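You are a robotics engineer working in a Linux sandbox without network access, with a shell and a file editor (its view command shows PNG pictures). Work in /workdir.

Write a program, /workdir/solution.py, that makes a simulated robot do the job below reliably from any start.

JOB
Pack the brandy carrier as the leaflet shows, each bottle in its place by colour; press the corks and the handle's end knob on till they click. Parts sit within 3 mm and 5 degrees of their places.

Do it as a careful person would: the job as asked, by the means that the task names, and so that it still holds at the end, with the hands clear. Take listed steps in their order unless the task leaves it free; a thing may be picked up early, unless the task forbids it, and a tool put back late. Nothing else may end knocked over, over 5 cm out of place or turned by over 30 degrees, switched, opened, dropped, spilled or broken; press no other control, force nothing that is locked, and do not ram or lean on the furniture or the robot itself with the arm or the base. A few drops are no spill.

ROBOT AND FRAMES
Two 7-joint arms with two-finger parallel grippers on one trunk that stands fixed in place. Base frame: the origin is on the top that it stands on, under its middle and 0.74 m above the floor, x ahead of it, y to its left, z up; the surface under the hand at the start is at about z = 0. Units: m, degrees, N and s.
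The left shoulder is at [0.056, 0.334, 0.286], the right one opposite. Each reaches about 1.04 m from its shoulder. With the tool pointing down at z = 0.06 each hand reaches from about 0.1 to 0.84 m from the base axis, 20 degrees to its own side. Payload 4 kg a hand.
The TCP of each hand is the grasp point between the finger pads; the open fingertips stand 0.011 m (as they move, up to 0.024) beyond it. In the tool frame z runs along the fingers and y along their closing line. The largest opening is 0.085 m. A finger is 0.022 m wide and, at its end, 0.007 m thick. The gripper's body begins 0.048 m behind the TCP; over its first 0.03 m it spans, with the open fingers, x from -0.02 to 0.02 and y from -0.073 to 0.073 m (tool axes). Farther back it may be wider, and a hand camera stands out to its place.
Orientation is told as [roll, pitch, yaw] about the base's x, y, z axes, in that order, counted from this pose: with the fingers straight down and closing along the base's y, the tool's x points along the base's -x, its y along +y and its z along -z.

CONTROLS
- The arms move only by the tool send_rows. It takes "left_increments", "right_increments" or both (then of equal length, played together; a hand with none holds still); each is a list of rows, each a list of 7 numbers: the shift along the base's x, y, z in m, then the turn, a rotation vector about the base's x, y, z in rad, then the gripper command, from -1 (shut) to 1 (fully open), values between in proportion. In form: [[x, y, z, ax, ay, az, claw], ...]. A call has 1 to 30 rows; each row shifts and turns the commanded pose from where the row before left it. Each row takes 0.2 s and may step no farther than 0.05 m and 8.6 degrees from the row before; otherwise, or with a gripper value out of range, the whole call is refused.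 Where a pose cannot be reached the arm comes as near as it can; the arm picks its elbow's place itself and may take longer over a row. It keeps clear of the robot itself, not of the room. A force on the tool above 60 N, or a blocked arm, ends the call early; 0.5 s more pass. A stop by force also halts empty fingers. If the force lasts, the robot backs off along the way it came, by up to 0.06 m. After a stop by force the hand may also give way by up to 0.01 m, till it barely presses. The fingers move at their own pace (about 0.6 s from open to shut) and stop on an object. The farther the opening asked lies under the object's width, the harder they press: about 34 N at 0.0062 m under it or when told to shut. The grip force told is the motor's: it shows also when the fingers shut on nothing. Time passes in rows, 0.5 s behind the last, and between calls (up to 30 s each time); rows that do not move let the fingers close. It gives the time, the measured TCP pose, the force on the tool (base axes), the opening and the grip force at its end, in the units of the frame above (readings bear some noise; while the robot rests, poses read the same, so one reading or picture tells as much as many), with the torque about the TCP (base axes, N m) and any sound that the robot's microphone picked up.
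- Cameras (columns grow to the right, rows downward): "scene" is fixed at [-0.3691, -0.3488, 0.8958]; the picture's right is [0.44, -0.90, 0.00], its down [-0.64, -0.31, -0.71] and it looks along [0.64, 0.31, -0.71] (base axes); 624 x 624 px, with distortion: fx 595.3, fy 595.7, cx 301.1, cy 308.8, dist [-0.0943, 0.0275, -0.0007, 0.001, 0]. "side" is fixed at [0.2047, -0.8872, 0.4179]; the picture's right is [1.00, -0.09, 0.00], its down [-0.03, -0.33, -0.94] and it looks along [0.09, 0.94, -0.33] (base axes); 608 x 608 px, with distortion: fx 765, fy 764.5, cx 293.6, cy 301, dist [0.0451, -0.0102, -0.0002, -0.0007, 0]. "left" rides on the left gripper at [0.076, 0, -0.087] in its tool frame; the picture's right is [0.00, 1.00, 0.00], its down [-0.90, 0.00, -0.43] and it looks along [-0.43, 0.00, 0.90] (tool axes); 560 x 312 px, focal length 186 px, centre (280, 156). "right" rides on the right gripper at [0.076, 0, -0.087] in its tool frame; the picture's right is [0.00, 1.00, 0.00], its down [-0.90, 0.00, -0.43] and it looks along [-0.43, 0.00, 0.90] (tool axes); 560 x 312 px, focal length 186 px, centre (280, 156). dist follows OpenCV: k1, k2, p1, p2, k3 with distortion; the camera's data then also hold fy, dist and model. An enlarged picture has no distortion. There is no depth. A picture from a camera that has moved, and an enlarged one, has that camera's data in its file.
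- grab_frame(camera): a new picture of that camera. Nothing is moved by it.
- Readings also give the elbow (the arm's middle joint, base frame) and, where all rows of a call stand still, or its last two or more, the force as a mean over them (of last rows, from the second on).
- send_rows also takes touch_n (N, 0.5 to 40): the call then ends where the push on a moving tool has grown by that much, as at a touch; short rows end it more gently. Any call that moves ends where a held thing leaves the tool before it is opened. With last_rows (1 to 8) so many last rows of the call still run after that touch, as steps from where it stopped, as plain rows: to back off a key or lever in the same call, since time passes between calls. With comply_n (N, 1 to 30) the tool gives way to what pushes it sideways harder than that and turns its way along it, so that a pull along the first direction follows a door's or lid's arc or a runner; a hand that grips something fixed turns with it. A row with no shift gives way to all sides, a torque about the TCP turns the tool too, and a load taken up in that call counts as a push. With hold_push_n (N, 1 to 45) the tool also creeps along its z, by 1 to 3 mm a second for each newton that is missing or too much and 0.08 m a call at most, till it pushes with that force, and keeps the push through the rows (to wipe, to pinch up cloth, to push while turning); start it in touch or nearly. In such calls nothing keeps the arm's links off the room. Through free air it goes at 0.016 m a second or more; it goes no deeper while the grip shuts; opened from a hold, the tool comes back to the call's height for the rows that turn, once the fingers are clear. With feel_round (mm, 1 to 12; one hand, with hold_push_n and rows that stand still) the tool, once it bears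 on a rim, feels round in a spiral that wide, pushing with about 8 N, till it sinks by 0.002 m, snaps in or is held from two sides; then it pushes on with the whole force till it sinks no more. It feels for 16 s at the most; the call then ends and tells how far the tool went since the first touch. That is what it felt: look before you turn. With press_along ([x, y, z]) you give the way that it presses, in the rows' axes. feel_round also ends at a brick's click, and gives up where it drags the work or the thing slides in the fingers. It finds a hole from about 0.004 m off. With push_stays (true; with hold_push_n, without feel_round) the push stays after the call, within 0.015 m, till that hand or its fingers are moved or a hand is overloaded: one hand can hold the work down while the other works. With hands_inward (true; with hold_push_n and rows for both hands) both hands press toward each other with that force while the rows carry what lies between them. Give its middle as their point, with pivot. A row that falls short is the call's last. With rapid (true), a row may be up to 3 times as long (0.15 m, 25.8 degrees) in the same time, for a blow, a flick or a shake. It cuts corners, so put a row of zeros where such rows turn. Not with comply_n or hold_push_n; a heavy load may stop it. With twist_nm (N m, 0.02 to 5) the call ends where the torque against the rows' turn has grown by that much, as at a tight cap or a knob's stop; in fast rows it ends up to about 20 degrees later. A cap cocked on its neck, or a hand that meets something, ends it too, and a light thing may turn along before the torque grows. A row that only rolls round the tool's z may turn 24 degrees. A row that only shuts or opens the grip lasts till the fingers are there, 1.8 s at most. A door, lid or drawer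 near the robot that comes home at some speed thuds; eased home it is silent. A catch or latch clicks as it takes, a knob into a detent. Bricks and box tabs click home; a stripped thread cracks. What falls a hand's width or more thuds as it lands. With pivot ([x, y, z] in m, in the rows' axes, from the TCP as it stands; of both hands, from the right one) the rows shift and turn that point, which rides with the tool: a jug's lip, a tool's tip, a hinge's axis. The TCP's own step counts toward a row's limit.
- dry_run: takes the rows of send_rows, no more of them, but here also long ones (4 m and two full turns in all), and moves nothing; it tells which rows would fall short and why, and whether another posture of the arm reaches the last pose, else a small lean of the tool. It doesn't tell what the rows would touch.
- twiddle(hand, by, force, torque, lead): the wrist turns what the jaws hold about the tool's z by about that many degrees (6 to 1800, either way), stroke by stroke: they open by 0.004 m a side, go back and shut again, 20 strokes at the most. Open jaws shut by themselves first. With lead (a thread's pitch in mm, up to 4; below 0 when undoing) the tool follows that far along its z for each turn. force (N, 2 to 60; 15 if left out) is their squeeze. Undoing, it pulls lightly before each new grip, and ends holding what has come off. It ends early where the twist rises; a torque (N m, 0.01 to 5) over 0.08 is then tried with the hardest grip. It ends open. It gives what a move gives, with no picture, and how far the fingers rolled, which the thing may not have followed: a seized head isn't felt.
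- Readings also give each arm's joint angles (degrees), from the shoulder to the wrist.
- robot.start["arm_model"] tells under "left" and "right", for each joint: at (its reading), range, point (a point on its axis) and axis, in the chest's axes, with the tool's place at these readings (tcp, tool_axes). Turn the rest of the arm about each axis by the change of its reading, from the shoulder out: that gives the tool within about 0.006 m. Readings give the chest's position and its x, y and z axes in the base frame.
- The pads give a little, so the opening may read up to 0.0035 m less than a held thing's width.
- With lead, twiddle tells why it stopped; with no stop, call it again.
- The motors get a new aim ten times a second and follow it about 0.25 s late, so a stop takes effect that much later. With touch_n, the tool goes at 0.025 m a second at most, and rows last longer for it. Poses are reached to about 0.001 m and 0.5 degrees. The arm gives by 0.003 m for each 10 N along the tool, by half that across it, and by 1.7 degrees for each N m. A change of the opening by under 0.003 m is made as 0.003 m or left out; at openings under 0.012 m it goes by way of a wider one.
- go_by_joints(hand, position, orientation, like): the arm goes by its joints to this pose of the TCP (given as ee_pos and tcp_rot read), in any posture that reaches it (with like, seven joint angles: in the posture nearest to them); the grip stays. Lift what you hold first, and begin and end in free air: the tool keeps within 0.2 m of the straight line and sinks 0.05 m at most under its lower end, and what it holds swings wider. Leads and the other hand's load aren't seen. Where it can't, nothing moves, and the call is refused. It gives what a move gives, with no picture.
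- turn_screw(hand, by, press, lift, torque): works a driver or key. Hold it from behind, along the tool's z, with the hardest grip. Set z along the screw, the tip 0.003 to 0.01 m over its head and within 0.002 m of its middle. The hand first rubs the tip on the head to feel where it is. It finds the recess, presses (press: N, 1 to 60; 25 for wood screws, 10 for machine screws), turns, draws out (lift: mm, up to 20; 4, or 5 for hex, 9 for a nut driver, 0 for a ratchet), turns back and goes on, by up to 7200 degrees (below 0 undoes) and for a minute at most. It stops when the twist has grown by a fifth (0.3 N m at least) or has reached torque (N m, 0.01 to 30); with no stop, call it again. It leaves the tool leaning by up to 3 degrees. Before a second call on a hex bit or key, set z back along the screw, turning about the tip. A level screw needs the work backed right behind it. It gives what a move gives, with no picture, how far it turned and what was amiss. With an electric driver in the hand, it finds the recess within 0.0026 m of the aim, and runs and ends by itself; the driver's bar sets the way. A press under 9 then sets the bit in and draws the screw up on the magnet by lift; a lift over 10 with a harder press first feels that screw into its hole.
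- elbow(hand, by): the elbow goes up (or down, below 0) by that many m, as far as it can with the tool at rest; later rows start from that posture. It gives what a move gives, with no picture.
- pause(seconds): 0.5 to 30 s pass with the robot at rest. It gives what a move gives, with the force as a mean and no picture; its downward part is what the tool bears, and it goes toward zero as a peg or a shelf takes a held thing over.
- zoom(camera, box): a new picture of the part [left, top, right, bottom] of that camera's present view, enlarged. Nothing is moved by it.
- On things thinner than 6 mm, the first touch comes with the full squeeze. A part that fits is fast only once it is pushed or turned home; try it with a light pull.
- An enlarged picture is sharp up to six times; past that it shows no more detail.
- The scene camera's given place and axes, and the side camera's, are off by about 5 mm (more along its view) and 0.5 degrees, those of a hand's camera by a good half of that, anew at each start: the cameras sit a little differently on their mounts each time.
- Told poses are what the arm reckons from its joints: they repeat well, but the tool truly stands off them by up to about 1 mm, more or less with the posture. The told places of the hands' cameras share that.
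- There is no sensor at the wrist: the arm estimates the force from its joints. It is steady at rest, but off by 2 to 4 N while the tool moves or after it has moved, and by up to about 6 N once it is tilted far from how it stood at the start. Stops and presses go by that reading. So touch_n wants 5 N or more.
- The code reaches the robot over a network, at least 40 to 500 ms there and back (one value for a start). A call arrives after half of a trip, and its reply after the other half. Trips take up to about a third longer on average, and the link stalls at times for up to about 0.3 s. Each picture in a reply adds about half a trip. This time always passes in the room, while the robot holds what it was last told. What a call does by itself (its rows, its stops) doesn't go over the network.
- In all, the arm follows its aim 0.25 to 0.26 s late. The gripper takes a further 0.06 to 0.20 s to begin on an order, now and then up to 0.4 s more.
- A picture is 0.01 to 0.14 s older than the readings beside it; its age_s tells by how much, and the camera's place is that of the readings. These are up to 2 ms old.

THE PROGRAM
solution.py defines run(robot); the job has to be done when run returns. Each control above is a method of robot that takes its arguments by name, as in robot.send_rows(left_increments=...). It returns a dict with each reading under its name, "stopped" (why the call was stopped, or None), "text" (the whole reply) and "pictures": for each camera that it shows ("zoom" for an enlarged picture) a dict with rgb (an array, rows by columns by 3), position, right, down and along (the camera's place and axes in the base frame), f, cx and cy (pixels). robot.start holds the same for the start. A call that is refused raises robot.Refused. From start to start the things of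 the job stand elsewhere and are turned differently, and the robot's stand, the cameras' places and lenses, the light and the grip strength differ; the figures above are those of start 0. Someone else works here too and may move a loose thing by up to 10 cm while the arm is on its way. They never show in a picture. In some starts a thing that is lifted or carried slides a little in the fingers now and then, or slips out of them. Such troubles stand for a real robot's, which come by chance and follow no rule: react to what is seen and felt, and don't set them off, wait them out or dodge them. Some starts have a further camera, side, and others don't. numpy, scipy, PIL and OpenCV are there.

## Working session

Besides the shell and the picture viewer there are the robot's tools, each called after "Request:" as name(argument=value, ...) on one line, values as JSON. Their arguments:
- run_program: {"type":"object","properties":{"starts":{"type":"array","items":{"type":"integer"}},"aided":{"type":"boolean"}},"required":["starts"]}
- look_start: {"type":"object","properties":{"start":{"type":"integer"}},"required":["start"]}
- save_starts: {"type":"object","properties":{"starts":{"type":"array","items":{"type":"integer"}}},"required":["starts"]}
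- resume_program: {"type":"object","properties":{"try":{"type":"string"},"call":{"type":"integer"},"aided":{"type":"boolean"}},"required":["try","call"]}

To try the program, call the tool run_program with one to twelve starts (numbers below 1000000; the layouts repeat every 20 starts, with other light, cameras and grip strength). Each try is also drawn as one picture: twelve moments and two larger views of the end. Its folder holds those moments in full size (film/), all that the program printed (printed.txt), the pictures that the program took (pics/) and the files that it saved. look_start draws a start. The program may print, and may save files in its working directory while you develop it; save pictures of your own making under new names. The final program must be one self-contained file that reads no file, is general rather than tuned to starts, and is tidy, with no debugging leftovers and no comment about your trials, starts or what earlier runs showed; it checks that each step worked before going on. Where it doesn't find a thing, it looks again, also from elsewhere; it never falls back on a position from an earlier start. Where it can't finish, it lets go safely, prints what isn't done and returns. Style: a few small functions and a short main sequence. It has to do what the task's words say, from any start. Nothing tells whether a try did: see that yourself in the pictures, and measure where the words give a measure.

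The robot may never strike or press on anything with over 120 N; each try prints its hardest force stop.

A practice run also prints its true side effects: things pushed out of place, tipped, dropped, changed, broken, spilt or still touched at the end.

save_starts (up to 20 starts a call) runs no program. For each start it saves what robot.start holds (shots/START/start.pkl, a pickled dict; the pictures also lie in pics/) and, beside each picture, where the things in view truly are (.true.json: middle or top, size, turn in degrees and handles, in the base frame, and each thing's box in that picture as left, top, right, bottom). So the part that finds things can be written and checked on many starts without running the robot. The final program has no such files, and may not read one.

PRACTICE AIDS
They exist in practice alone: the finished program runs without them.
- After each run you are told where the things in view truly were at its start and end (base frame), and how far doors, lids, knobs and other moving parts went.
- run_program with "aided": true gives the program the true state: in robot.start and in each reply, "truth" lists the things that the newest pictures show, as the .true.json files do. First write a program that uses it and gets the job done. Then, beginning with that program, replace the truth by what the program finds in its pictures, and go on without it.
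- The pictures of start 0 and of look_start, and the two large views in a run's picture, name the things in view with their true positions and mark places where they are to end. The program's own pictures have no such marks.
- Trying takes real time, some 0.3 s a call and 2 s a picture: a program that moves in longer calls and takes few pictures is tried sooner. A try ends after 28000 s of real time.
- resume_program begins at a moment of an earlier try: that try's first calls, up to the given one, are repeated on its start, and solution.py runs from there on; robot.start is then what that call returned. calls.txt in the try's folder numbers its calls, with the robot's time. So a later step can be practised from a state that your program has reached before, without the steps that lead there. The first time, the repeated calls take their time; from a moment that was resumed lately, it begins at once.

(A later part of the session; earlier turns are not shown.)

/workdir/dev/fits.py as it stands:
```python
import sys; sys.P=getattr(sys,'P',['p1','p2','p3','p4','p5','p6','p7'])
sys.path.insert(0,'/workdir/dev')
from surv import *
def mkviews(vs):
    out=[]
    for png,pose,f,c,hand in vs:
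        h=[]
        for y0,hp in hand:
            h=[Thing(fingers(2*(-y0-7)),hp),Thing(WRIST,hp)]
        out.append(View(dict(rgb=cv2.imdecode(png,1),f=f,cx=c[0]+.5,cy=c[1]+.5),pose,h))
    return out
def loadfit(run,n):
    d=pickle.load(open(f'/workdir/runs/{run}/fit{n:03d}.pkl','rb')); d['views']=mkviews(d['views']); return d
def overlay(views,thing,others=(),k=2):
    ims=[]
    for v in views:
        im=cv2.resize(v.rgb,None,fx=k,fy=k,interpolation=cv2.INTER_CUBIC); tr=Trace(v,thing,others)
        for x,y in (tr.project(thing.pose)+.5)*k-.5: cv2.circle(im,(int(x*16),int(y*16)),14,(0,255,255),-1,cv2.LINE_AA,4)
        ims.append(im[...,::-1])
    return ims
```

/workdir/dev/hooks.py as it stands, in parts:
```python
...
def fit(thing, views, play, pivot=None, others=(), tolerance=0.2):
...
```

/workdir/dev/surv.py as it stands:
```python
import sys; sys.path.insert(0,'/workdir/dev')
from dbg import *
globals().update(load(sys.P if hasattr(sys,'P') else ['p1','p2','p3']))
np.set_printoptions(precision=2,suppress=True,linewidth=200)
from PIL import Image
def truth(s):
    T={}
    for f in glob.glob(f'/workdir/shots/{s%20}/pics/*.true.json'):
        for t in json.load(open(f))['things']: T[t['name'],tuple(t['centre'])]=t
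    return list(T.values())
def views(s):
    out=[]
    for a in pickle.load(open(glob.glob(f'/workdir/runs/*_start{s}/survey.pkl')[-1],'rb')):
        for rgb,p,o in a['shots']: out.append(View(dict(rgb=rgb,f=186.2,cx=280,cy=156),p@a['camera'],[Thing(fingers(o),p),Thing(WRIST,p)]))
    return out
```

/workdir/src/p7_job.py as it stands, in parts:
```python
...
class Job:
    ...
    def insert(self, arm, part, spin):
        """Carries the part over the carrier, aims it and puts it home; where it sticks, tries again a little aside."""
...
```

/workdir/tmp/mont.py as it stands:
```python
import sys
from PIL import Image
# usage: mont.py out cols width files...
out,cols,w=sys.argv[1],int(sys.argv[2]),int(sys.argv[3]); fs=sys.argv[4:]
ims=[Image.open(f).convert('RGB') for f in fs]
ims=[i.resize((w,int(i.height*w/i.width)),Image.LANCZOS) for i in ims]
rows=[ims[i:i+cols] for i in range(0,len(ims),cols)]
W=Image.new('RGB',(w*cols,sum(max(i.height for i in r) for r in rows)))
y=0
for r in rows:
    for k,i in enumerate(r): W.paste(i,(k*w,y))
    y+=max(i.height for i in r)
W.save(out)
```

View /workdir/tmp/m.png

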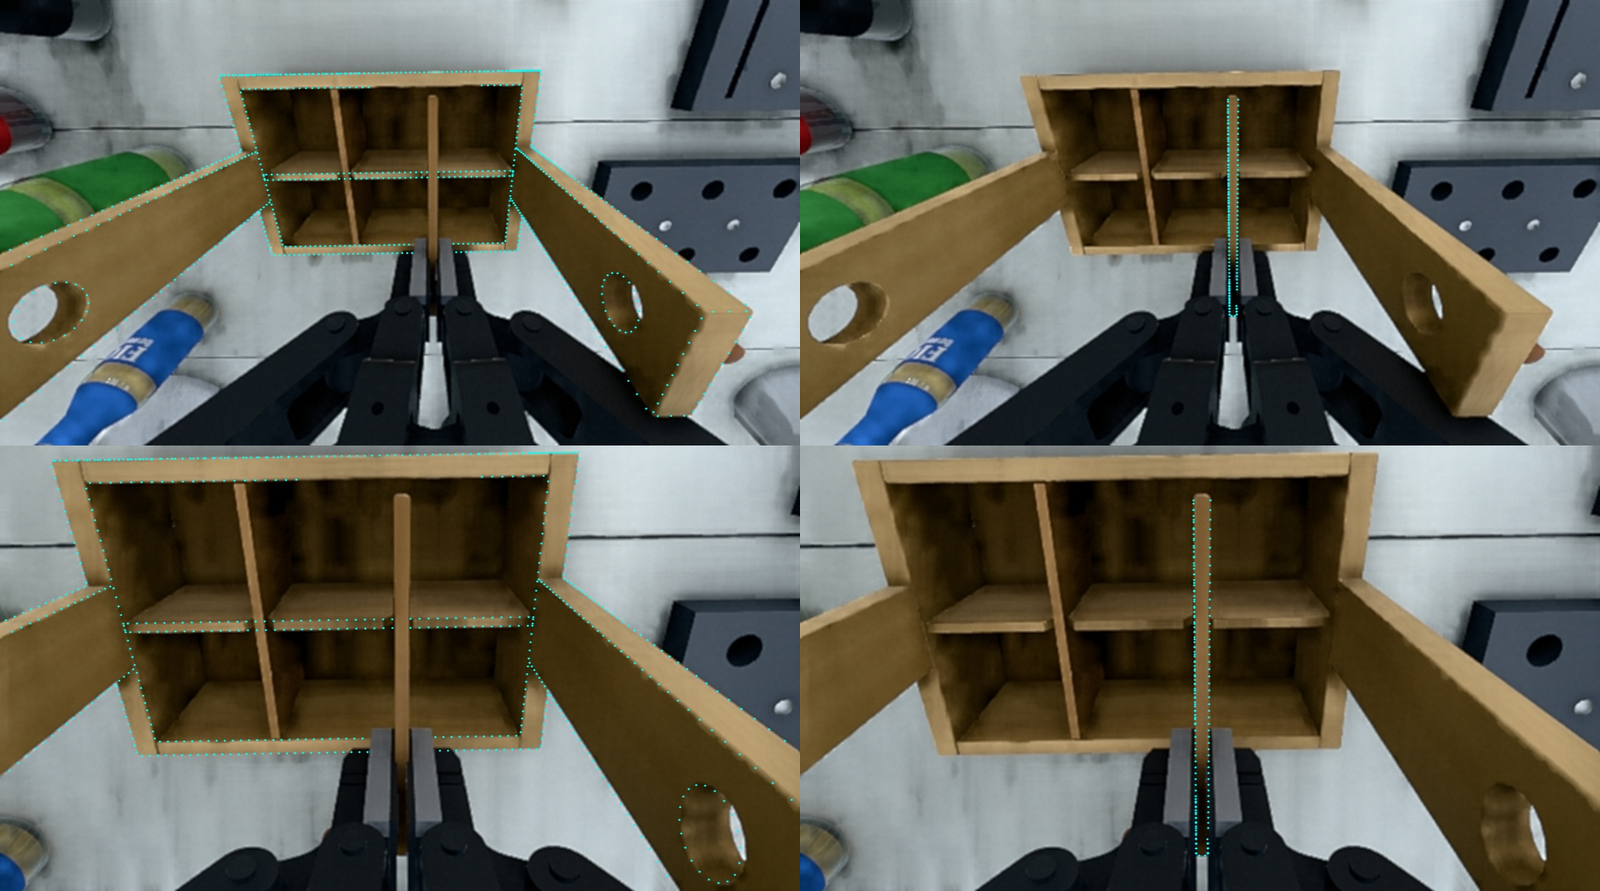

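```bash
cd /workdir; cat > tmp/t2.py <<'EOF'
import sys; sys.path.insert(0,'/workdir/dev')
from fits import *
for t in truth(11):
    print(t['name'],t['size'],t['centre'],{k:v for k,v in t.items() if k not in('name','size','centre','box')})
d=loadfit('011_start11',24); v=d['views'][1]
print(v.focal,v.pose, d['pose'], loadfit('011_start11',25)['pose'])
cv2.imwrite('tmp/m.png',cv2.resize(np.clip((v.rgb[:,:420,::-1]/255.)**.7*255,0,255).astype(np.uint8),None,fx=3.5,fy=3.5,interpolation=cv2.INTER_CUBIC))
EOF
python3 tmp/t2.py
```

```text
bottle carrier [0.148, 0.099, 0.169] [0.362, 0.057, 0.085] {'yaw': -94.0, 'tilt': 0, 'foot_top_z': [0.0, 0.169]}
divider card [0.086, 0.003, 0.05] [0.42, -0.125, 0.029] {'yaw': 0.0, 'tilt': 0, 'foot_top_z': [0.004, 0.054]}
divider card [0.086, 0.003, 0.05] [0.42, -0.175, 0.029] {'yaw': 0.0, 'tilt': 0, 'foot_top_z': [0.004, 0.054]}
plum brandy bottle [0.04, 0.04, 0.118] [0.467, 0.342, 0.059] {'yaw': 101.0, 'tilt': 0, 'foot_top_z': [0.0, 0.118]}
quince brandy bottle [0.04, 0.04, 0.118] [0.328, 0.498, 0.059] {'yaw': 23.0, 'tilt': 0, 'foot_top_z': [0.0, 0.118]}
sage brandy bottle [0.04, 0.04, 0.118] [0.329, 0.249, 0.059] {'yaw': -152.0, 'tilt': 0, 'foot_top_z': [0.0, 0.118]}
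cherry liqueur bottle [0.04, 0.04, 0.118] [0.368, 0.334, 0.059] {'yaw': -56.0, 'tilt': 0, 'foot_top_z': [0.0, 0.118]}
walnut liqueur bottle [0.04, 0.04, 0.118] [0.433, 0.261, 0.059] {'yaw': -170.0, 'tilt': 0, 'foot_top_z': [0.0, 0.118]}
fig brandy bottle [0.04, 0.04, 0.118] [0.198, 0.275, 0.059] {'yaw': 94.0, 'tilt': 0, 'foot_top_z': [0.0, 0.118]}
handle rod [0.022, 0.022, 0.181] [0.501, -0.25, 0.026] {'yaw': 0.0, 'tilt': 90, 'foot_top_z': [0.014, 0.038]}
cork [0.024, 0.024, 0.025] [0.207, 0.088, 0.013] {'yaw': 118.0, 'tilt': 0, 'foot_top_z': [0.0, 0.025]}
cork [0.024, 0.024, 0.025] [0.454, -0.018, 0.013] {'yaw': -134.0, 'tilt': 0, 'foot_top_z': [0.0, 0.025]}
cork [0.024, 0.024, 0.025] [0.335, -0.273, 0.013] {'yaw': -44.0, 'tilt': 0, 'foot_top_z': [0.0, 0.025]}
cork [0.024, 0.024, 0.025] [0.485, 0.114, 0.013] {'yaw': -72.0, 'tilt': 0, 'foot_top_z': [0.0, 0.025]}
cork [0.024, 0.024, 0.025] [0.537, -0.019, 0.013] {'yaw': 87.0, 'tilt': 0, 'foot_top_z': [0.0, 0.025]}
cork [0.024, 0.024, 0.025] [0.152, -0.216, 0.013] {'yaw': 75.0, 'tilt': 0, 'foot_top_z': [0.0, 0.025]}
330.0 [[ -0.01  -0.91  -0.42 392.43]
 [ -1.     0.02  -0.    57.36]
 [  0.01   0.42  -0.91 203.11]
 [  0.     0.     0.     1.  ]] [[  0.     1.     0.   342.86]
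 [ -1.     0.     0.    79.74]
 [  0.     0.     1.     0.01]
 [  0.     0.     0.     1.  ]] [[  1.     0.01   0.   342.84]
 [ -0.01   1.    -0.    57.02]
 [ -0.     0.     1.    63.82]
 [  0.     0.     0.     1.  ]]
```

View /workdir/tmp/m.png

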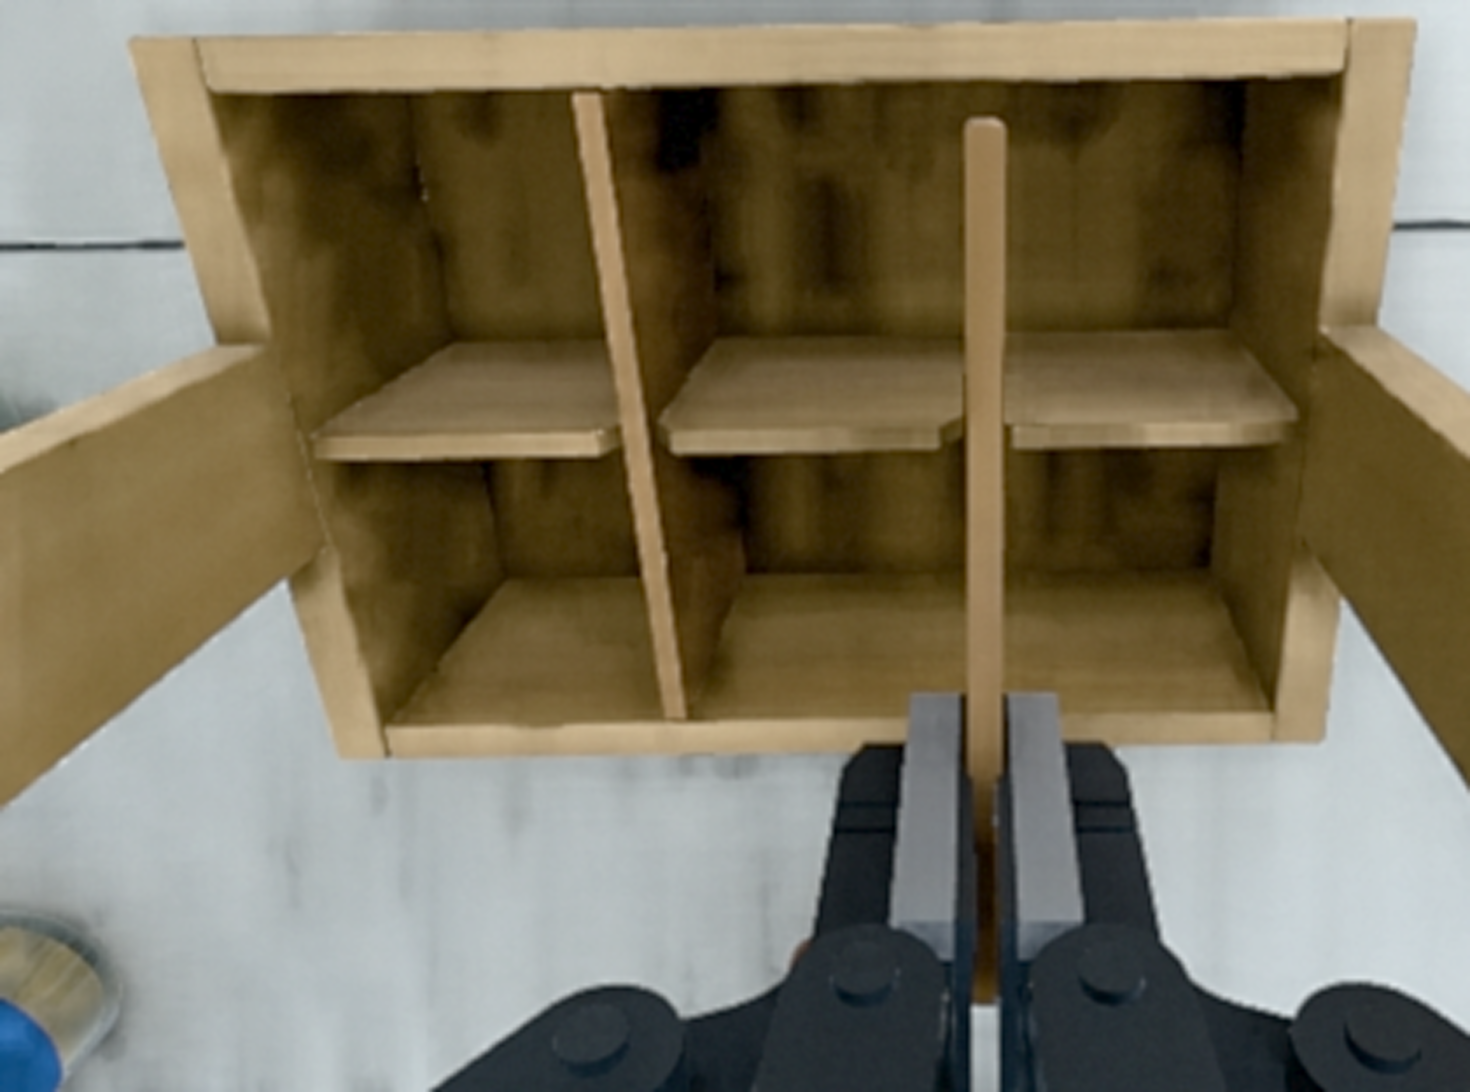

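```bash
cd /workdir; for r in runs/011_start*; do echo $r; awk '/^insert/{f=1;n=0} f&&/fit/&&!/carrier/{ if(n==0) print substr($0,1,95); n++ } /^push_home/{f=0}' $r/log.txt | python3 -c "
import sys,re
for l in sys.stdin:
    m=re.search(r'fit(\d+) (.*) share (\S+) d\[(.*?)\]',l); d=[float(x) for x in m[4].split()]
    if max(map(abs,d[:3]))>1.0 or max(map(abs,d[3:]))>1.5 or float(m[3])<.5: print('  ',m[1],m[2],m[3],d)
"; done
```

```text
runs/011_start10
   23 red bottle 0.85 [1.26, 0.13, -1.35, 0.21, -0.94, 0.0]
   29 black bottle 0.81 [0.99, 0.08, -1.26, 0.02, -0.44, -0.0]
   35 blue bottle 0.86 [1.07, -1.03, -1.01, -0.33, -0.37, 0.13]
   47 yellow bottle 0.90 [1.27, -0.17, 1.34, 0.13, -0.59, 0.02]
   59 red bottle's cork 0.77 [-1.57, -0.11, 1.33, 0.06, 0.41, 0.0]
   66 black bottle's cork 0.79 [-0.77, -0.39, 0.58, 0.17, -2.17, -0.02]
   73 blue bottle's cork 0.75 [-0.74, -0.81, 0.43, 0.27, -1.78, 0.0]
   80 purple bottle's cork 0.71 [-0.4, -0.19, 1.16, 0.05, 0.26, 0.0]
   87 yellow bottle's cork 0.74 [-0.27, -0.2, 2.95, 0.05, -0.24, 0.0]
   94 green bottle's cork 0.86 [-1.97, 0.1, 1.98, -0.06, 1.97, -0.0]
   112 knob 0.00 [-0.0, -0.0, 0.0, -0.0, 0.0, 0.0]
runs/011_start11
   19 card 0.96 [-0.01, -0.23, -0.5, 0.46, 2.1, 0.07]
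   37 card 0.95 [0.31, 0.86, -1.78, -0.11, 0.39, 0.08]
   57 card 0.92 [0.72, -0.31, -2.0, 0.48, -0.84, -0.08]
   74 red bottle 0.88 [-0.29, -0.07, 1.56, -0.19, -0.09, 0.0]
   82 black bottle 0.80 [0.82, -0.52, -1.53, -0.18, -0.05, 0.01]
   88 blue bottle 0.86 [0.21, 0.54, -1.49, 0.03, -0.19, -0.07]
   100 yellow bottle 0.83 [0.21, 0.29, -1.11, -0.0, -0.03, -0.0]
   119 black bottle's cork 0.70 [-0.72, -0.89, -0.8, 0.26, 3.33, -0.0]
   138 blue bottle's cork 0.84 [-1.46, 0.68, 0.92, -0.16, 0.62, 0.01]
   145 purple bottle's cork 0.80 [-0.35, -0.14, 1.06, 0.04, -1.3, -0.0]
   152 yellow bottle's cork 0.67 [-0.1, 0.27, 1.49, -0.0, -3.78, -0.01]
   167 yellow bottle's cork 0.78 [-0.66, 0.16, 1.87, -0.11, -2.88, 0.02]
   177 yellow bottle's cork 0.75 [0.31, 0.98, 1.42, -0.25, -4.5, -0.02]
   202 knob 0.00 [0.0, -0.0, 0.0, -0.0, -0.0, 0.0]
   208 knob 0.00 [0.0, 0.0, 0.0, 0.0, -0.0, 0.0]
   214 knob 0.00 [0.0, 0.0, 0.0, -0.0, 0.0, -0.0]
runs/011_start12
   17 card 1.00 [0.85, 0.22, 2.01, -0.01, 0.0, 0.24]
   36 card 0.98 [-0.65, -0.16, -1.06, 0.02, 0.29, -0.03]
   57 card 0.78 [0.63, -0.02, 2.5, -0.01, -2.11, 0.09]
   74 red bottle 0.85 [-0.65, -0.22, 1.17, 0.07, 0.02, 0.0]
   86 blue bottle 0.83 [0.5, 0.24, -1.6, -0.03, 0.11, -0.0]
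   92 purple bottle 0.86 [-1.02, 0.16, 0.99, -0.0, 0.39, 0.0]
   110 red bottle's cork 0.79 [-0.3, 0.62, 1.82, -0.1, -0.91, 0.02]
   117 black bottle's cork 0.73 [-1.08, 0.09, 0.73, -0.04, 1.67, 0.0]
   124 blue bottle's cork 0.77 [-1.0, 0.27, 1.15, -0.22, 0.08, 0.02]
   131 purple bottle's cork 0.46 [2.89, 0.02, -0.46, 0.0, 0.0, 0.05]
   136 yellow bottle's cork 0.75 [-0.52, -0.13, 1.68, 0.06, -2.03, -0.01]
   148 rod 0.83 [-0.43, -0.38, 1.46, -0.3, -0.73, -0.74]
   157 knob 0.00 [0.0, 0.0, 0.0, 0.0, -0.0, 0.0]
   162 knob 0.00 [-0.0, 0.0, 0.0, -0.0, -0.0, -0.0]
   167 knob 0.00 [0.0, 0.0, 0.0, 0.0, -0.0, 0.0]
runs/011_start5
   51 red bottle 0.88 [-1.49, 0.01, 1.62, 0.04, 0.24, -0.0]
   71 purple bottle 0.79 [-1.14, -0.25, 0.81, 0.0, 0.0, 0.09]
   79 yellow bottle 0.83 [-1.51, 0.15, 0.88, 0.24, 0.66, -0.04]
   91 red bottle's cork 0.75 [-1.01, 0.02, 2.11, 0.07, 0.02, 0.0]
   98 black bottle's cork 0.75 [-1.94, 0.28, 1.08, -0.05, 2.46, -0.0]
   105 blue bottle's cork 0.75 [-1.0, 0.02, 1.74, -0.04, -2.26, 0.01]
   112 purple bottle's cork 0.86 [-1.22, -0.19, 0.96, 0.02, -0.09, 0.01]
   119 yellow bottle's cork 0.81 [-1.39, -0.93, 1.54, 0.33, -0.39, 0.01]
   126 green bottle's cork 0.77 [-1.6, 0.09, 2.6, 0.06, -2.4, -0.05]
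   145 green bottle's cork 0.70 [-0.17, -0.44, 2.73, 0.14, -1.92, -0.0]
   161 knob 0.00 [0.0, -0.0, -0.0, 0.0, 0.0, -0.0]
   166 knob 0.00 [0.0, 0.0, 0.0, 0.0, 0.0, 0.0]
   171 knob 0.00 [0.0, 0.0, 0.0, -0.0, -0.0, -0.0]
runs/011_start6
   29 black bottle 0.88 [0.36, 0.18, -1.35, 0.1, -0.02, -0.01]
   69 blue bottle's cork 0.75 [0.22, -0.27, 0.89, 0.05, -2.45, -0.03]
   83 green bottle's cork 0.75 [-1.35, 0.51, 1.58, -0.12, 0.13, -0.01]
   90 rod 0.88 [-1.03, 0.07, 1.01, -0.05, -0.07, -0.05]
   96 rod 0.87 [-1.27, -0.27, 1.45, -0.11, -0.0, -0.34]
   107 knob 0.00 [0.0, 0.0, -0.0, 0.0, -0.0, -0.0]
runs/011_start7
   41 purple bottle 0.90 [-0.5, -0.52, 1.63, 0.35, 1.0, -0.03]
   69 black bottle's cork 0.78 [-1.2, -0.62, 1.59, 0.2, 1.52, -0.01]
   76 blue bottle's cork 0.79 [-1.43, 0.31, 1.51, -0.14, -0.79, 0.0]
   83 purple bottle's cork 0.77 [-1.58, 0.0, 2.92, 0.07, 0.4, 0.01]
   90 yellow bottle's cork 0.75 [-0.99, -0.45, 2.23, 0.09, -2.93, -0.0]
   97 green bottle's cork 0.75 [-0.58, -0.35, 1.46, 0.2, -2.22, 0.02]
runs/011_start8
   17 card 0.82 [0.09, -0.28, -0.85, -0.19, 1.86, 0.36]
   51 yellow bottle 0.88 [-1.19, 0.52, 0.8, 0.11, 0.54, -0.05]
   63 red bottle's cork 0.79 [0.1, 0.01, 1.13, -0.02, -2.89, -0.0]
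   70 black bottle's cork 0.78 [-0.6, -0.33, 0.82, 0.22, -1.98, -0.04]
   77 blue bottle's cork 0.81 [-1.41, -0.24, 1.05, 0.11, 0.34, 0.0]
   84 purple bottle's cork 0.79 [-1.65, -0.54, 1.15, 0.04, 0.76, 0.02]
   91 yellow bottle's cork 0.82 [-0.07, 0.22, 1.93, -0.12, -2.96, -0.0]
   98 green bottle's cork 0.81 [-0.52, -0.25, 1.09, 0.11, 0.55, -0.01]
   114 knob 0.00 [0.0, 0.0, 0.0, -0.0, 0.0, -0.0]
runs/011_start9
   11 card 0.98 [0.03, 0.01, -0.94, -0.13, 2.36, -0.23]
   31 card 0.98 [0.02, -0.13, -0.61, -0.3, 1.77, -0.02]
   43 red bottle 0.84 [0.79, 0.45, -1.16, 0.01, -0.25, 0.01]
   81 red bottle's cork 0.73 [-1.25, 0.24, 1.12, -0.11, 0.49, -0.01]
   88 black bottle's cork 0.75 [-1.29, 0.54, 0.17, -0.14, 1.85, 0.0]
   95 blue bottle's cork 0.77 [-1.72, -0.36, 0.66, 0.08, 2.45, -0.0]
   109 yellow bottle's cork 0.73 [-1.35, 0.34, 1.37, -0.11, -0.43, -0.0]
   116 green bottle's cork 0.72 [-0.87, 0.26, 3.01, 0.09, -3.56, -0.09]
   131 rod 0.90 [-0.7, 0.13, 1.26, -0.12, 0.02, -0.14]
```

```bash
cd /workdir; awk '/^pack knob/{c++} c==1' runs/011_start12/log.txt | head -42 | cut -c1-200; python3 tmp/mont.py tmp/m.png 2 800 runs/011_start12/fit154.jpg runs/011_start12/fit155.jpg runs/011_start12/fit156.jpg runs/011_start12/fit157.jpg
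```

```text
pack knob
plan knob  
  plan left pick [500.  -82.5  43.5] h-90.0 t0.0 put [377.1 126.2 172. ] h-87.8 t0.0 cpu 0.3
  1533.3 r n25  -> [ 259.5 -489.8  380. ] h-40.2 t10.4 err[-0.5  0.2  0.  -0.2 -0.4 -0.2] F[-1.  1.  0.] w31.6 g0 e120  
  1534.7 elbow right -> e87 [ 259.6 -489.9  380. ] h-40.2 t10.1 time: 1534.7 None
take left knob 
  1535.8 l n1  -> [259.7 489.6 380.7] h40.3 t10.3 err[ 0.   0.  -0.1  0.   0.   0. ] F[-1. -1. -1.] w34.0 g0 e103  
  1537.5 elbow left -> e52 [259.8 489.7 380.8] h40.3 t10.3 time: 1537.5 None
  1547.3 l n34  -> [500.4 -82.2  88.4] h269.9 t-0.2 err[ 0.4  0.3 -0.1  0.2  0.1 -0.1] F[-1.  1. -0.] w34.0 g0 e45  
  fit154 knob share 0.81 d[-1.67 -0.74 -0.18  0.   -0.   -0.28] at [498.33 -96.74  23.32] yaw -0.3 cpu 0.2
  1551.1 l n3 {'touch_n': 7} -> [498.3 -83.3  43. ] h269.9 t0.2 err[-0.1 -0.1 -0.3 -0.2 -0.1  0.2] F[-1.  0.  0.] w34.0 g0 e45  
  1552.4 l n1  -> [498.2 -83.3  43.1] h269.9 t0.3 err[-0.1  0.   0.1 -0.1  0.   0. ] F[-1.  0.  0.] w21.6 g21 e45  
  1562.6 l n34  -> [259.8 490.  380.6] h40.1 t9.8 err[-0.2  0.   0.6 -0.2  0.1  0.1] F[-1. -1. -1.] w21.6 g21 e49  
take right rod 
  1563.7 r n1  -> [ 259.5 -489.8  379.9] h-40.2 t10.2 err[-0.1  0.1 -0.1 -0.1 -0.1 -0. ] F[-1.  1.  2.] w45.6 g0 e87  
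  1570.3 r n25  -> [384.7 -60.8 211.8] h-87.9 t-30.8 err[ 0.3 -0.2 -0.4  0.3  0.   0. ] F[-0. -0.  1.] w45.6 g0 e4  
  fit155 rod share 0.93 d[-0.05 -0.34  0.16  0.    0.   -0.  ] at [384.24 -57.06 152.21] yaw 2.1 cpu 0.2
  1574.0 r n3 {'touch_n': 7} -> [384.2 -61.  167.8] h-87.9 t-30.4 err[-0.1 -0.   0.4 -0.1 -0.3  0.1] F[-2.  1.  3.] w45.6 g0 e7  
  1575.4 r n1  -> [384.3 -61.7 167.4] h-87.9 t-30.3 err[ 0.1 -0.7 -0.4 -0.1 -0.   0. ] F[-2.  1.  3.] w21.6 g21 e7  
insert left knob 
  1583.3 l n28  -> [375.1 148.1 213.8] h-87.6 t0.6 err[-0.9  0.  -1.  -0.3  0.1  0.1] F[-1.  2.  1.] w21.6 g20 e26  
  fit156 carrier share 0.76 d[ 1.31  0.33 -0.38  0.    0.   -0.05] at [380.74  37.42  -0.38] yaw -87.9 cpu 0.3
  fit157 knob share 0.00 d[ 0.  0.  0.  0. -0.  0.] at [376.08 134.46 194.53] yaw 2.2 cpu 0.0
TROUBLE in insert: the knob has slipped
TROUBLE in pack: the knob has slipped
let_go
  1585.0 r n1  -> [384.3 -61.7 167.4] h-87.9 t-30.3 err[0. 0. 0. 0. 0. 0.] F[-2.  1.  3.] w21.6 g21 e7  
release right
  1586.2 r n1  -> [384.3 -61.7 167.4] h-87.9 t-30.3 err[0. 0. 0. 0. 0. 0.] F[-2.  1.  3.] w31.6 g0 e7  
  1587.7 r n1  -> [383.6 -61.8 212.7] h-87.9 t-30.3 err[-0.7 -0.1  0.3  0.  -0.1 -0.1] F[ 2.  1. -1.] w31.6 g0 e8  
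  1588.6 l n1  -> [375.4 148.  214.2] h-87.6 t0.6 err[ 0.   0.  -0.1  0.1  0.  -0. ] F[-1.  2.  1.] w21.6 g21 e26  
set_down left 
  1596.5 l n16  -> [498.7 -83.1  73.6] h270.0 t-0.0 err[ 0.5  0.2  0.4  0.3 -0.1  0.1] F[-2. -0. -0.] w21.6 g21 e43  
  1601.2 l n1 {'touch_n': 6} -> [499.2 -83.4  42.8] h269.5 t-0.0 err[ 1.  -0.1  7.6  0.3 -0.1 -0.4] F[-1. -0.  1.] w21.6 g21 e40 stopped in row 2: the force on the tool changed by as mu 
release left
  1602.5 l n1  -> [499.2 -83.4  42.7] h269.5 t-0.0 err[ 0.   0.  -0.1  0.   0.   0. ] F[-1. -0.  0.] w31.9 g0 e40  
  1603.9 l n1  -> [498.7 -83.1  87.1] h269.5 t0.1 err[-0.5  0.3 -0.6 -0.1  0.  -0. ] F[-1.  0.  0.] w31.9 g0 e40  
look_round
  1615.2 l n34  -> [259.4 489.6 380.3] h40.1 t10.3 err[-0.6 -0.4  0.3  0.1 -0.3  0.1] F[-2.  1. -0.] w31.9 g0 e49  
  1621.8 r n25  -> [ 259.1 -489.8  380.3] h-40.0 t10.0 err[-0.9  0.2  0.3  0.   0.  -0. ] F[-1. -1.  1.] w31.6 g0 e87  
  1627.4 r n22  -> [ 360.9 -280.1  379.5] h-0.2 t15.1 err[ 0.9 -0.1 -0.5 -0.  -0.1 -0.2] F[ 1. -0.  1.] w31.6 g0 e10  
  1636.1 r n19  -> [340.3 -50.8 380.6] h124.7 t14.9 err[ 0.3 -0.8  0.6 -0.1 -0.1 -0.3] F[ 0. -1.  3.] w31.6 g0 e12  
```

View /workdir/tmp/m.png

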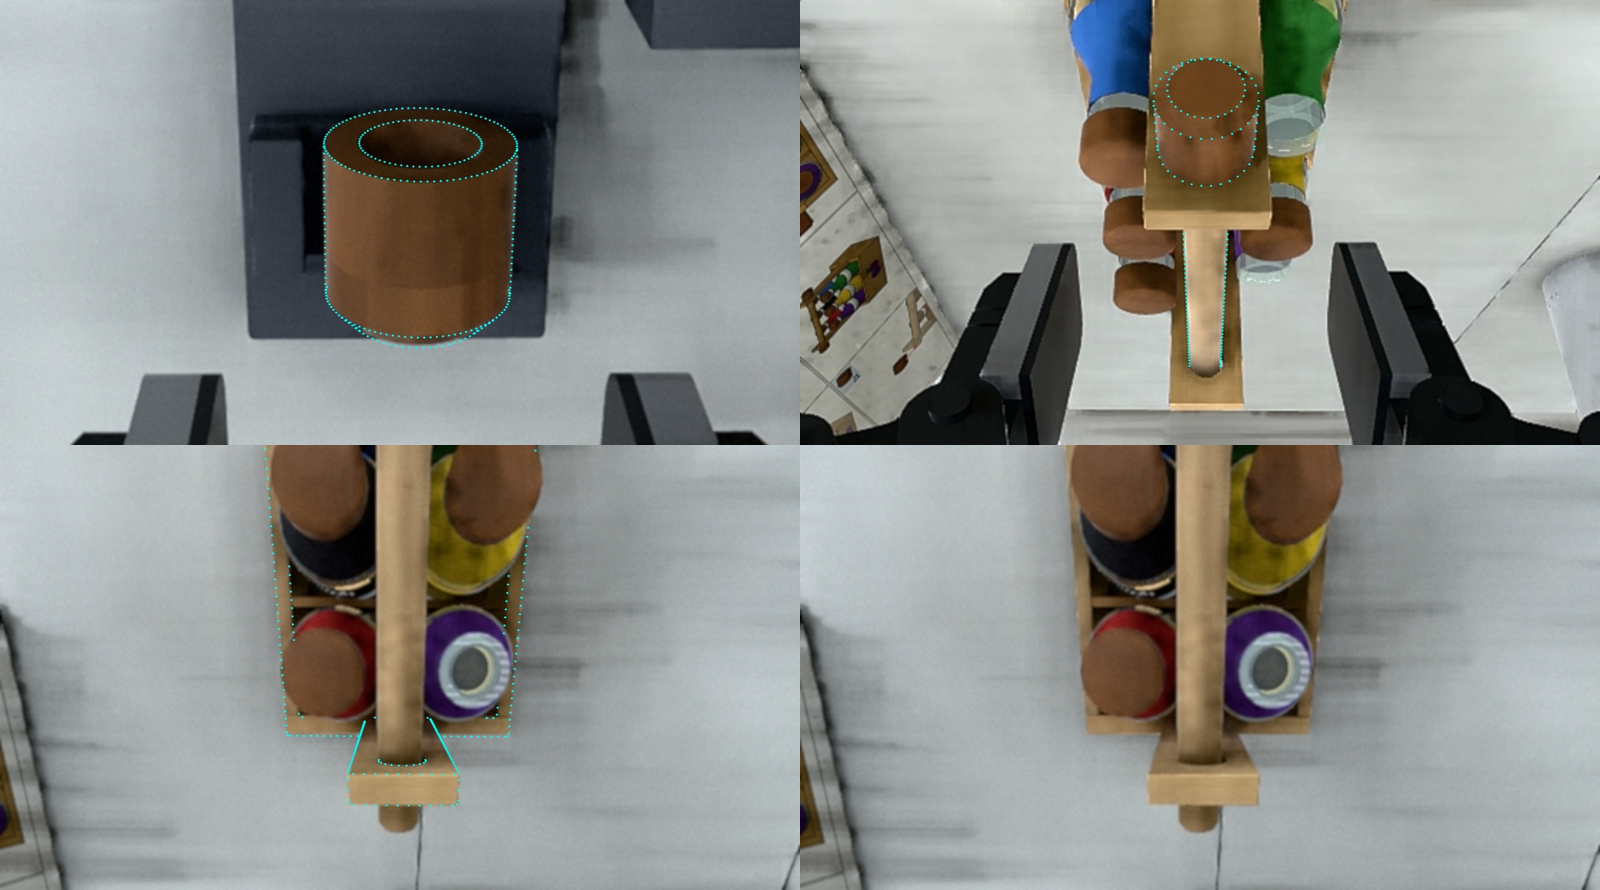

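```bash
cd /workdir; for s in 5 6 9 10 11 12; do echo "== $s"; grep -n "TROUBLE in \(insert\|take\|plan\|set_\|look\|find\|let_go\)" runs/011_start$s/log.txt | cut -c1-130; done; echo; grep -n -B14 "TROUBLE in insert: the green" runs/011_start5/log.txt | cut -c1-190;  grep -B6 "TROUBLE in insert: the .* cork has slipped" runs/011_start11/log.txt | cut -c1-190
```

```text
== 5
156:TROUBLE in insert: the card does not go home
254:TROUBLE in insert: the left hand stopped on its way: stopped in row 4 (left hand): the held thing left the tool; the commanded
336:TROUBLE in insert: the left hand stopped on its way: stopped in row 4 (left hand): the held thing left the tool; the commanded
603:TROUBLE in insert: the green bottle's cork keeps moving
707:TROUBLE in insert: the knob has slipped
756:TROUBLE in insert: the knob has slipped
806:TROUBLE in insert: the knob has slipped
815:TROUBLE in set_down: the left hand has no clear way
816:TROUBLE in let_go: the left hand has no clear way
== 6
211:TROUBLE in plan: there is no room to move the yellow bottle
235:TROUBLE in plan: there is no room to move the yellow bottle
257:TROUBLE in plan: there is no room to move the yellow bottle
440:TROUBLE in insert: the right hand stopped on its way: stopped in row 6 (right hand): the force on the tool changed by as much 
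521:TROUBLE in insert: the knob has slipped
530:TROUBLE in set_down: the left hand has no clear way
531:TROUBLE in let_go: the left hand has no clear way
539:TROUBLE in set_down: the left hand has no clear way
540:TROUBLE in let_go: the left hand has no clear way
== 9
128:TROUBLE in insert: the card does not go home
310:TROUBLE in take: the right hand stopped on its way: out of reachout of reach
== 10
504:TROUBLE in insert: the knob has slipped
550:TROUBLE in take: the fingers missed the rod
== 11
153:TROUBLE in insert: the card does not go home
239:TROUBLE in insert: the card does not go home
322:TROUBLE in insert: the card does not go home
563:TROUBLE in insert: the blue bottle's cork has slipped
673:TROUBLE in insert: the yellow bottle's cork has slipped
724:TROUBLE in insert: the yellow bottle's cork has slipped
857:TROUBLE in insert: the knob has slipped
908:TROUBLE in insert: the knob has slipped
959:TROUBLE in insert: the knob has slipped
== 12
147:TROUBLE in insert: the card does not go home
234:TROUBLE in insert: the card does not go home
320:TROUBLE in insert: the card does not go home
568:TROUBLE in insert: the left hand stopped on its way: stopped in row 13 (left hand): the held thing left the tool; the commande
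599:TROUBLE in take: the purple bottle's cork is not where it was
630:TROUBLE in take: the purple bottle's cork is not where it was
673:TROUBLE in take: the green bottle's cork is not where it was
704:TROUBLE in take: the green bottle's cork is not where it was
734:TROUBLE in take: the green bottle's cork is not where it was
793:TROUBLE in insert: the knob has slipped
843:TROUBLE in insert: the knob has slipped
891:TROUBLE in insert: the knob has slipped

589-  fit132 green bottle's cork share 0.88 d[-0.64  0.01  0.17  0.13  0.89 -0.07] at [251.61  56.94 133.55] yaw -12.4 cpu 0.3
590-  1173.5 l n1  -> [262.3  46.1 171.3] h-41.8 t-30.5 err[-1.3 -0.8  0.8  0.   0.3 -0.4] F[-4.  0.  0.] w24.1 g37 e38  
591-  fit133 carrier share 0.72 d[0.57 0.57 0.03 0.   0.   0.37] at [272.3  100.79   0.44] yaw -86.2 cpu 0.6
592-  fit134 green bottle share 0.61 d[-0.41  1.54 -0.1   0.    0.   -0.  ] at [254.32  54.91   8.34] yaw -86.2 cpu 0.2
593-  fit135 green bottle's cork share 0.81 d[-0.36  0.05  0.15  0.03  0.48 -0.03] at [252.4   54.52 134.48] yaw -12.1 cpu 0.3
594-  1177.0 l n1  -> [265.3  45.9 171.4] h-40.8 t-30.5 err[ 0.  -0.5  0.9 -0.4 -0.   0.3] F[-4. -2.  2.] w24.1 g37 e37  
595-  fit136 carrier share 0.75 d[ 0.92  1.61 -0.06  0.    0.    1.39] at [273.97  99.98   0.38] yaw -84.8 cpu 0.6
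596-  fit137 green bottle share 0.67 d[-0.38  1.42 -0.08  0.    0.    0.  ] at [256.99  53.65   8.3 ] yaw -84.8 cpu 0.2
597-  fit138 green bottle's cork share 0.80 d[-0.14 -0.04  0.16  0.06  0.05 -0.03] at [255.37  53.95 134.54] yaw -11.0 cpu 0.3
598-  1180.5 l n1  -> [269.7  45.5 169.8] h-39.7 t-31.2 err[ 1.4  0.2 -0.7  0.2  0.3 -0. ] F[-4. -2.  1.] w24.1 g37 e36  
599-  fit139 carrier share 0.72 d[0.97 2.69 0.07 0.   0.   2.1 ] at [276.73  99.25   0.45] yaw -82.7 cpu 0.6
600-  fit140 green bottle share 0.63 d[-0.92  0.72 -0.03  0.    0.   -0.  ] at [260.7   52.78   8.42] yaw -82.7 cpu 0.2
601-  fit141 green bottle's cork share 0.85 d[ 0.62 -0.03  0.16 -0.07 -1.24  0.05] at [258.86  54.28 133.19] yaw -9.9 cpu 0.3
602-  1183.9 l n1  -> [271.4  45.6 170.2] h-37.6 t-29.5 err[-0.5  0.5 -0.8 -0.  -0.1  0.1] F[-4. -1.  0.] w24.1 g36 e35  
603:TROUBLE in insert: the green bottle's cork keeps moving
  970.5 r n1 {'touch_n': 7} -> [373.   29.1 150.9] h64.5 t-0.2 err[ 0.2  0.1  7.5  0.3 -0.3  0. ] F[-1. -2.  1.] w24.1 g24 e63 stopped in row 1: the force on the tool changed by as mu 
  973.0 r n1 {'touch_n': 36} -> [374.1  30.4 142.2] h64.5 t0.3 err[ 1.1  1.3  9.3  0.4 -0.4 -0. ] F[ 2. -2. 19.] w23.5 g24 e64  
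  975.0 r n1 {'touch_n': 7} -> [371.4  27.  162.2] h64.1 t-1.3 err[-1.3 -1.7 -9.2 -0.6  0.5 -0.3] F[ 2. -1.  2.] w23.5 g24 e62  
  fit132 carrier share 0.63 d[ 0.19  0.08  0.32  0.    0.   -0.04] at [347.9   72.13   0.26] yaw -85.6 cpu 0.6
  fit133 blue bottle share 0.67 d[ 0.4  -0.03 -0.03  0.    0.   -0.  ] at [373.76  28.57   8.23] yaw -85.6 cpu 0.3
  fit134 blue bottle's cork share 0.27 d[ 1.42 -0.51  0.46  0.09  3.47 -0.  ] at [371.68  30.12 124.33] yaw -10.9 cpu 0.4
TROUBLE in insert: the blue bottle's cork has slipped
--
  fit159 yellow bottle share 0.65 d[ 0.79  0.13  0.02  0.    0.   -0.  ] at [325.62  70.11   7.92] yaw -85.6 cpu 0.4
  fit160 yellow bottle's cork share 0.42 d[-0.13  0.04  0.6  -0.1   0.08 -0.  ] at [324.85  68.03 123.22] yaw -25.8 cpu 0.4
  1185.5 r n1  -> [325.8  68.9 173.1] h49.7 t3.3 err[-0.2 -0.5  0.3 -0.1  0.1  0.3] F[ 0. -0.  0.] w23.5 g24 e95  
  fit161 carrier share 0.69 d[ 0.18 -0.07 -0.01  0.    0.    0.01] at [347.8   72.45  -0.12] yaw -85.6 cpu 0.6
  fit162 yellow bottle share 0.64 d[ 0.81  0.11  0.01  0.    0.   -0.  ] at [325.54  69.91   7.9 ] yaw -85.6 cpu 0.3
  fit163 yellow bottle's cork share 0.40 d[-0.39 -0.03  0.75 -0.09 -0.4  -0.01] at [325.62  68.86 132.86] yaw -25.3 cpu 0.4
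TROUBLE in insert: the yellow bottle's cork has slipped
--
  1308.9 r n1 {'touch_n': 7} -> [325.7  71.2 151.8] h49.6 t2.4 err[-0.1  0.4  7.2  0.   0.   0. ] F[ 0. -1.  3.] w23.5 g24 e56 stopped in row 1: the force on the tool changed by as mu 
  1311.5 r n1 {'touch_n': 36} -> [327.1  72.8 143.9] h49.6 t3.1 err[ 1.4  1.6 10.1  0.5 -0.5  0. ] F[-1. -2. 18.] w23.1 g24 e56  
  1313.4 r n1 {'touch_n': 7} -> [324.7  68.1 162.8] h49.1 t1.4 err[-1.5 -2.5 -9.8 -0.7  0.6 -0.4] F[-2. -2.  0.] w23.1 g24 e57  
  fit171 carrier share 0.70 d[-0.26  0.11  0.04  0.    0.   -0.07] at [347.85  72.56  -0.03] yaw -85.5 cpu 0.6
  fit172 yellow bottle share 0.60 d[0.52 0.24 0.03 0.   0.   0.  ] at [325.7   70.31   7.99] yaw -85.5 cpu 0.3
  fit173 yellow bottle's cork share 0.38 d[ 0.33 -0.02  0.9   0.02 -0.29 -0.  ] at [323.94  67.22 123.13] yaw -25.9 cpu 0.4
TROUBLE in insert: the yellow bottle's cork has slipped
```

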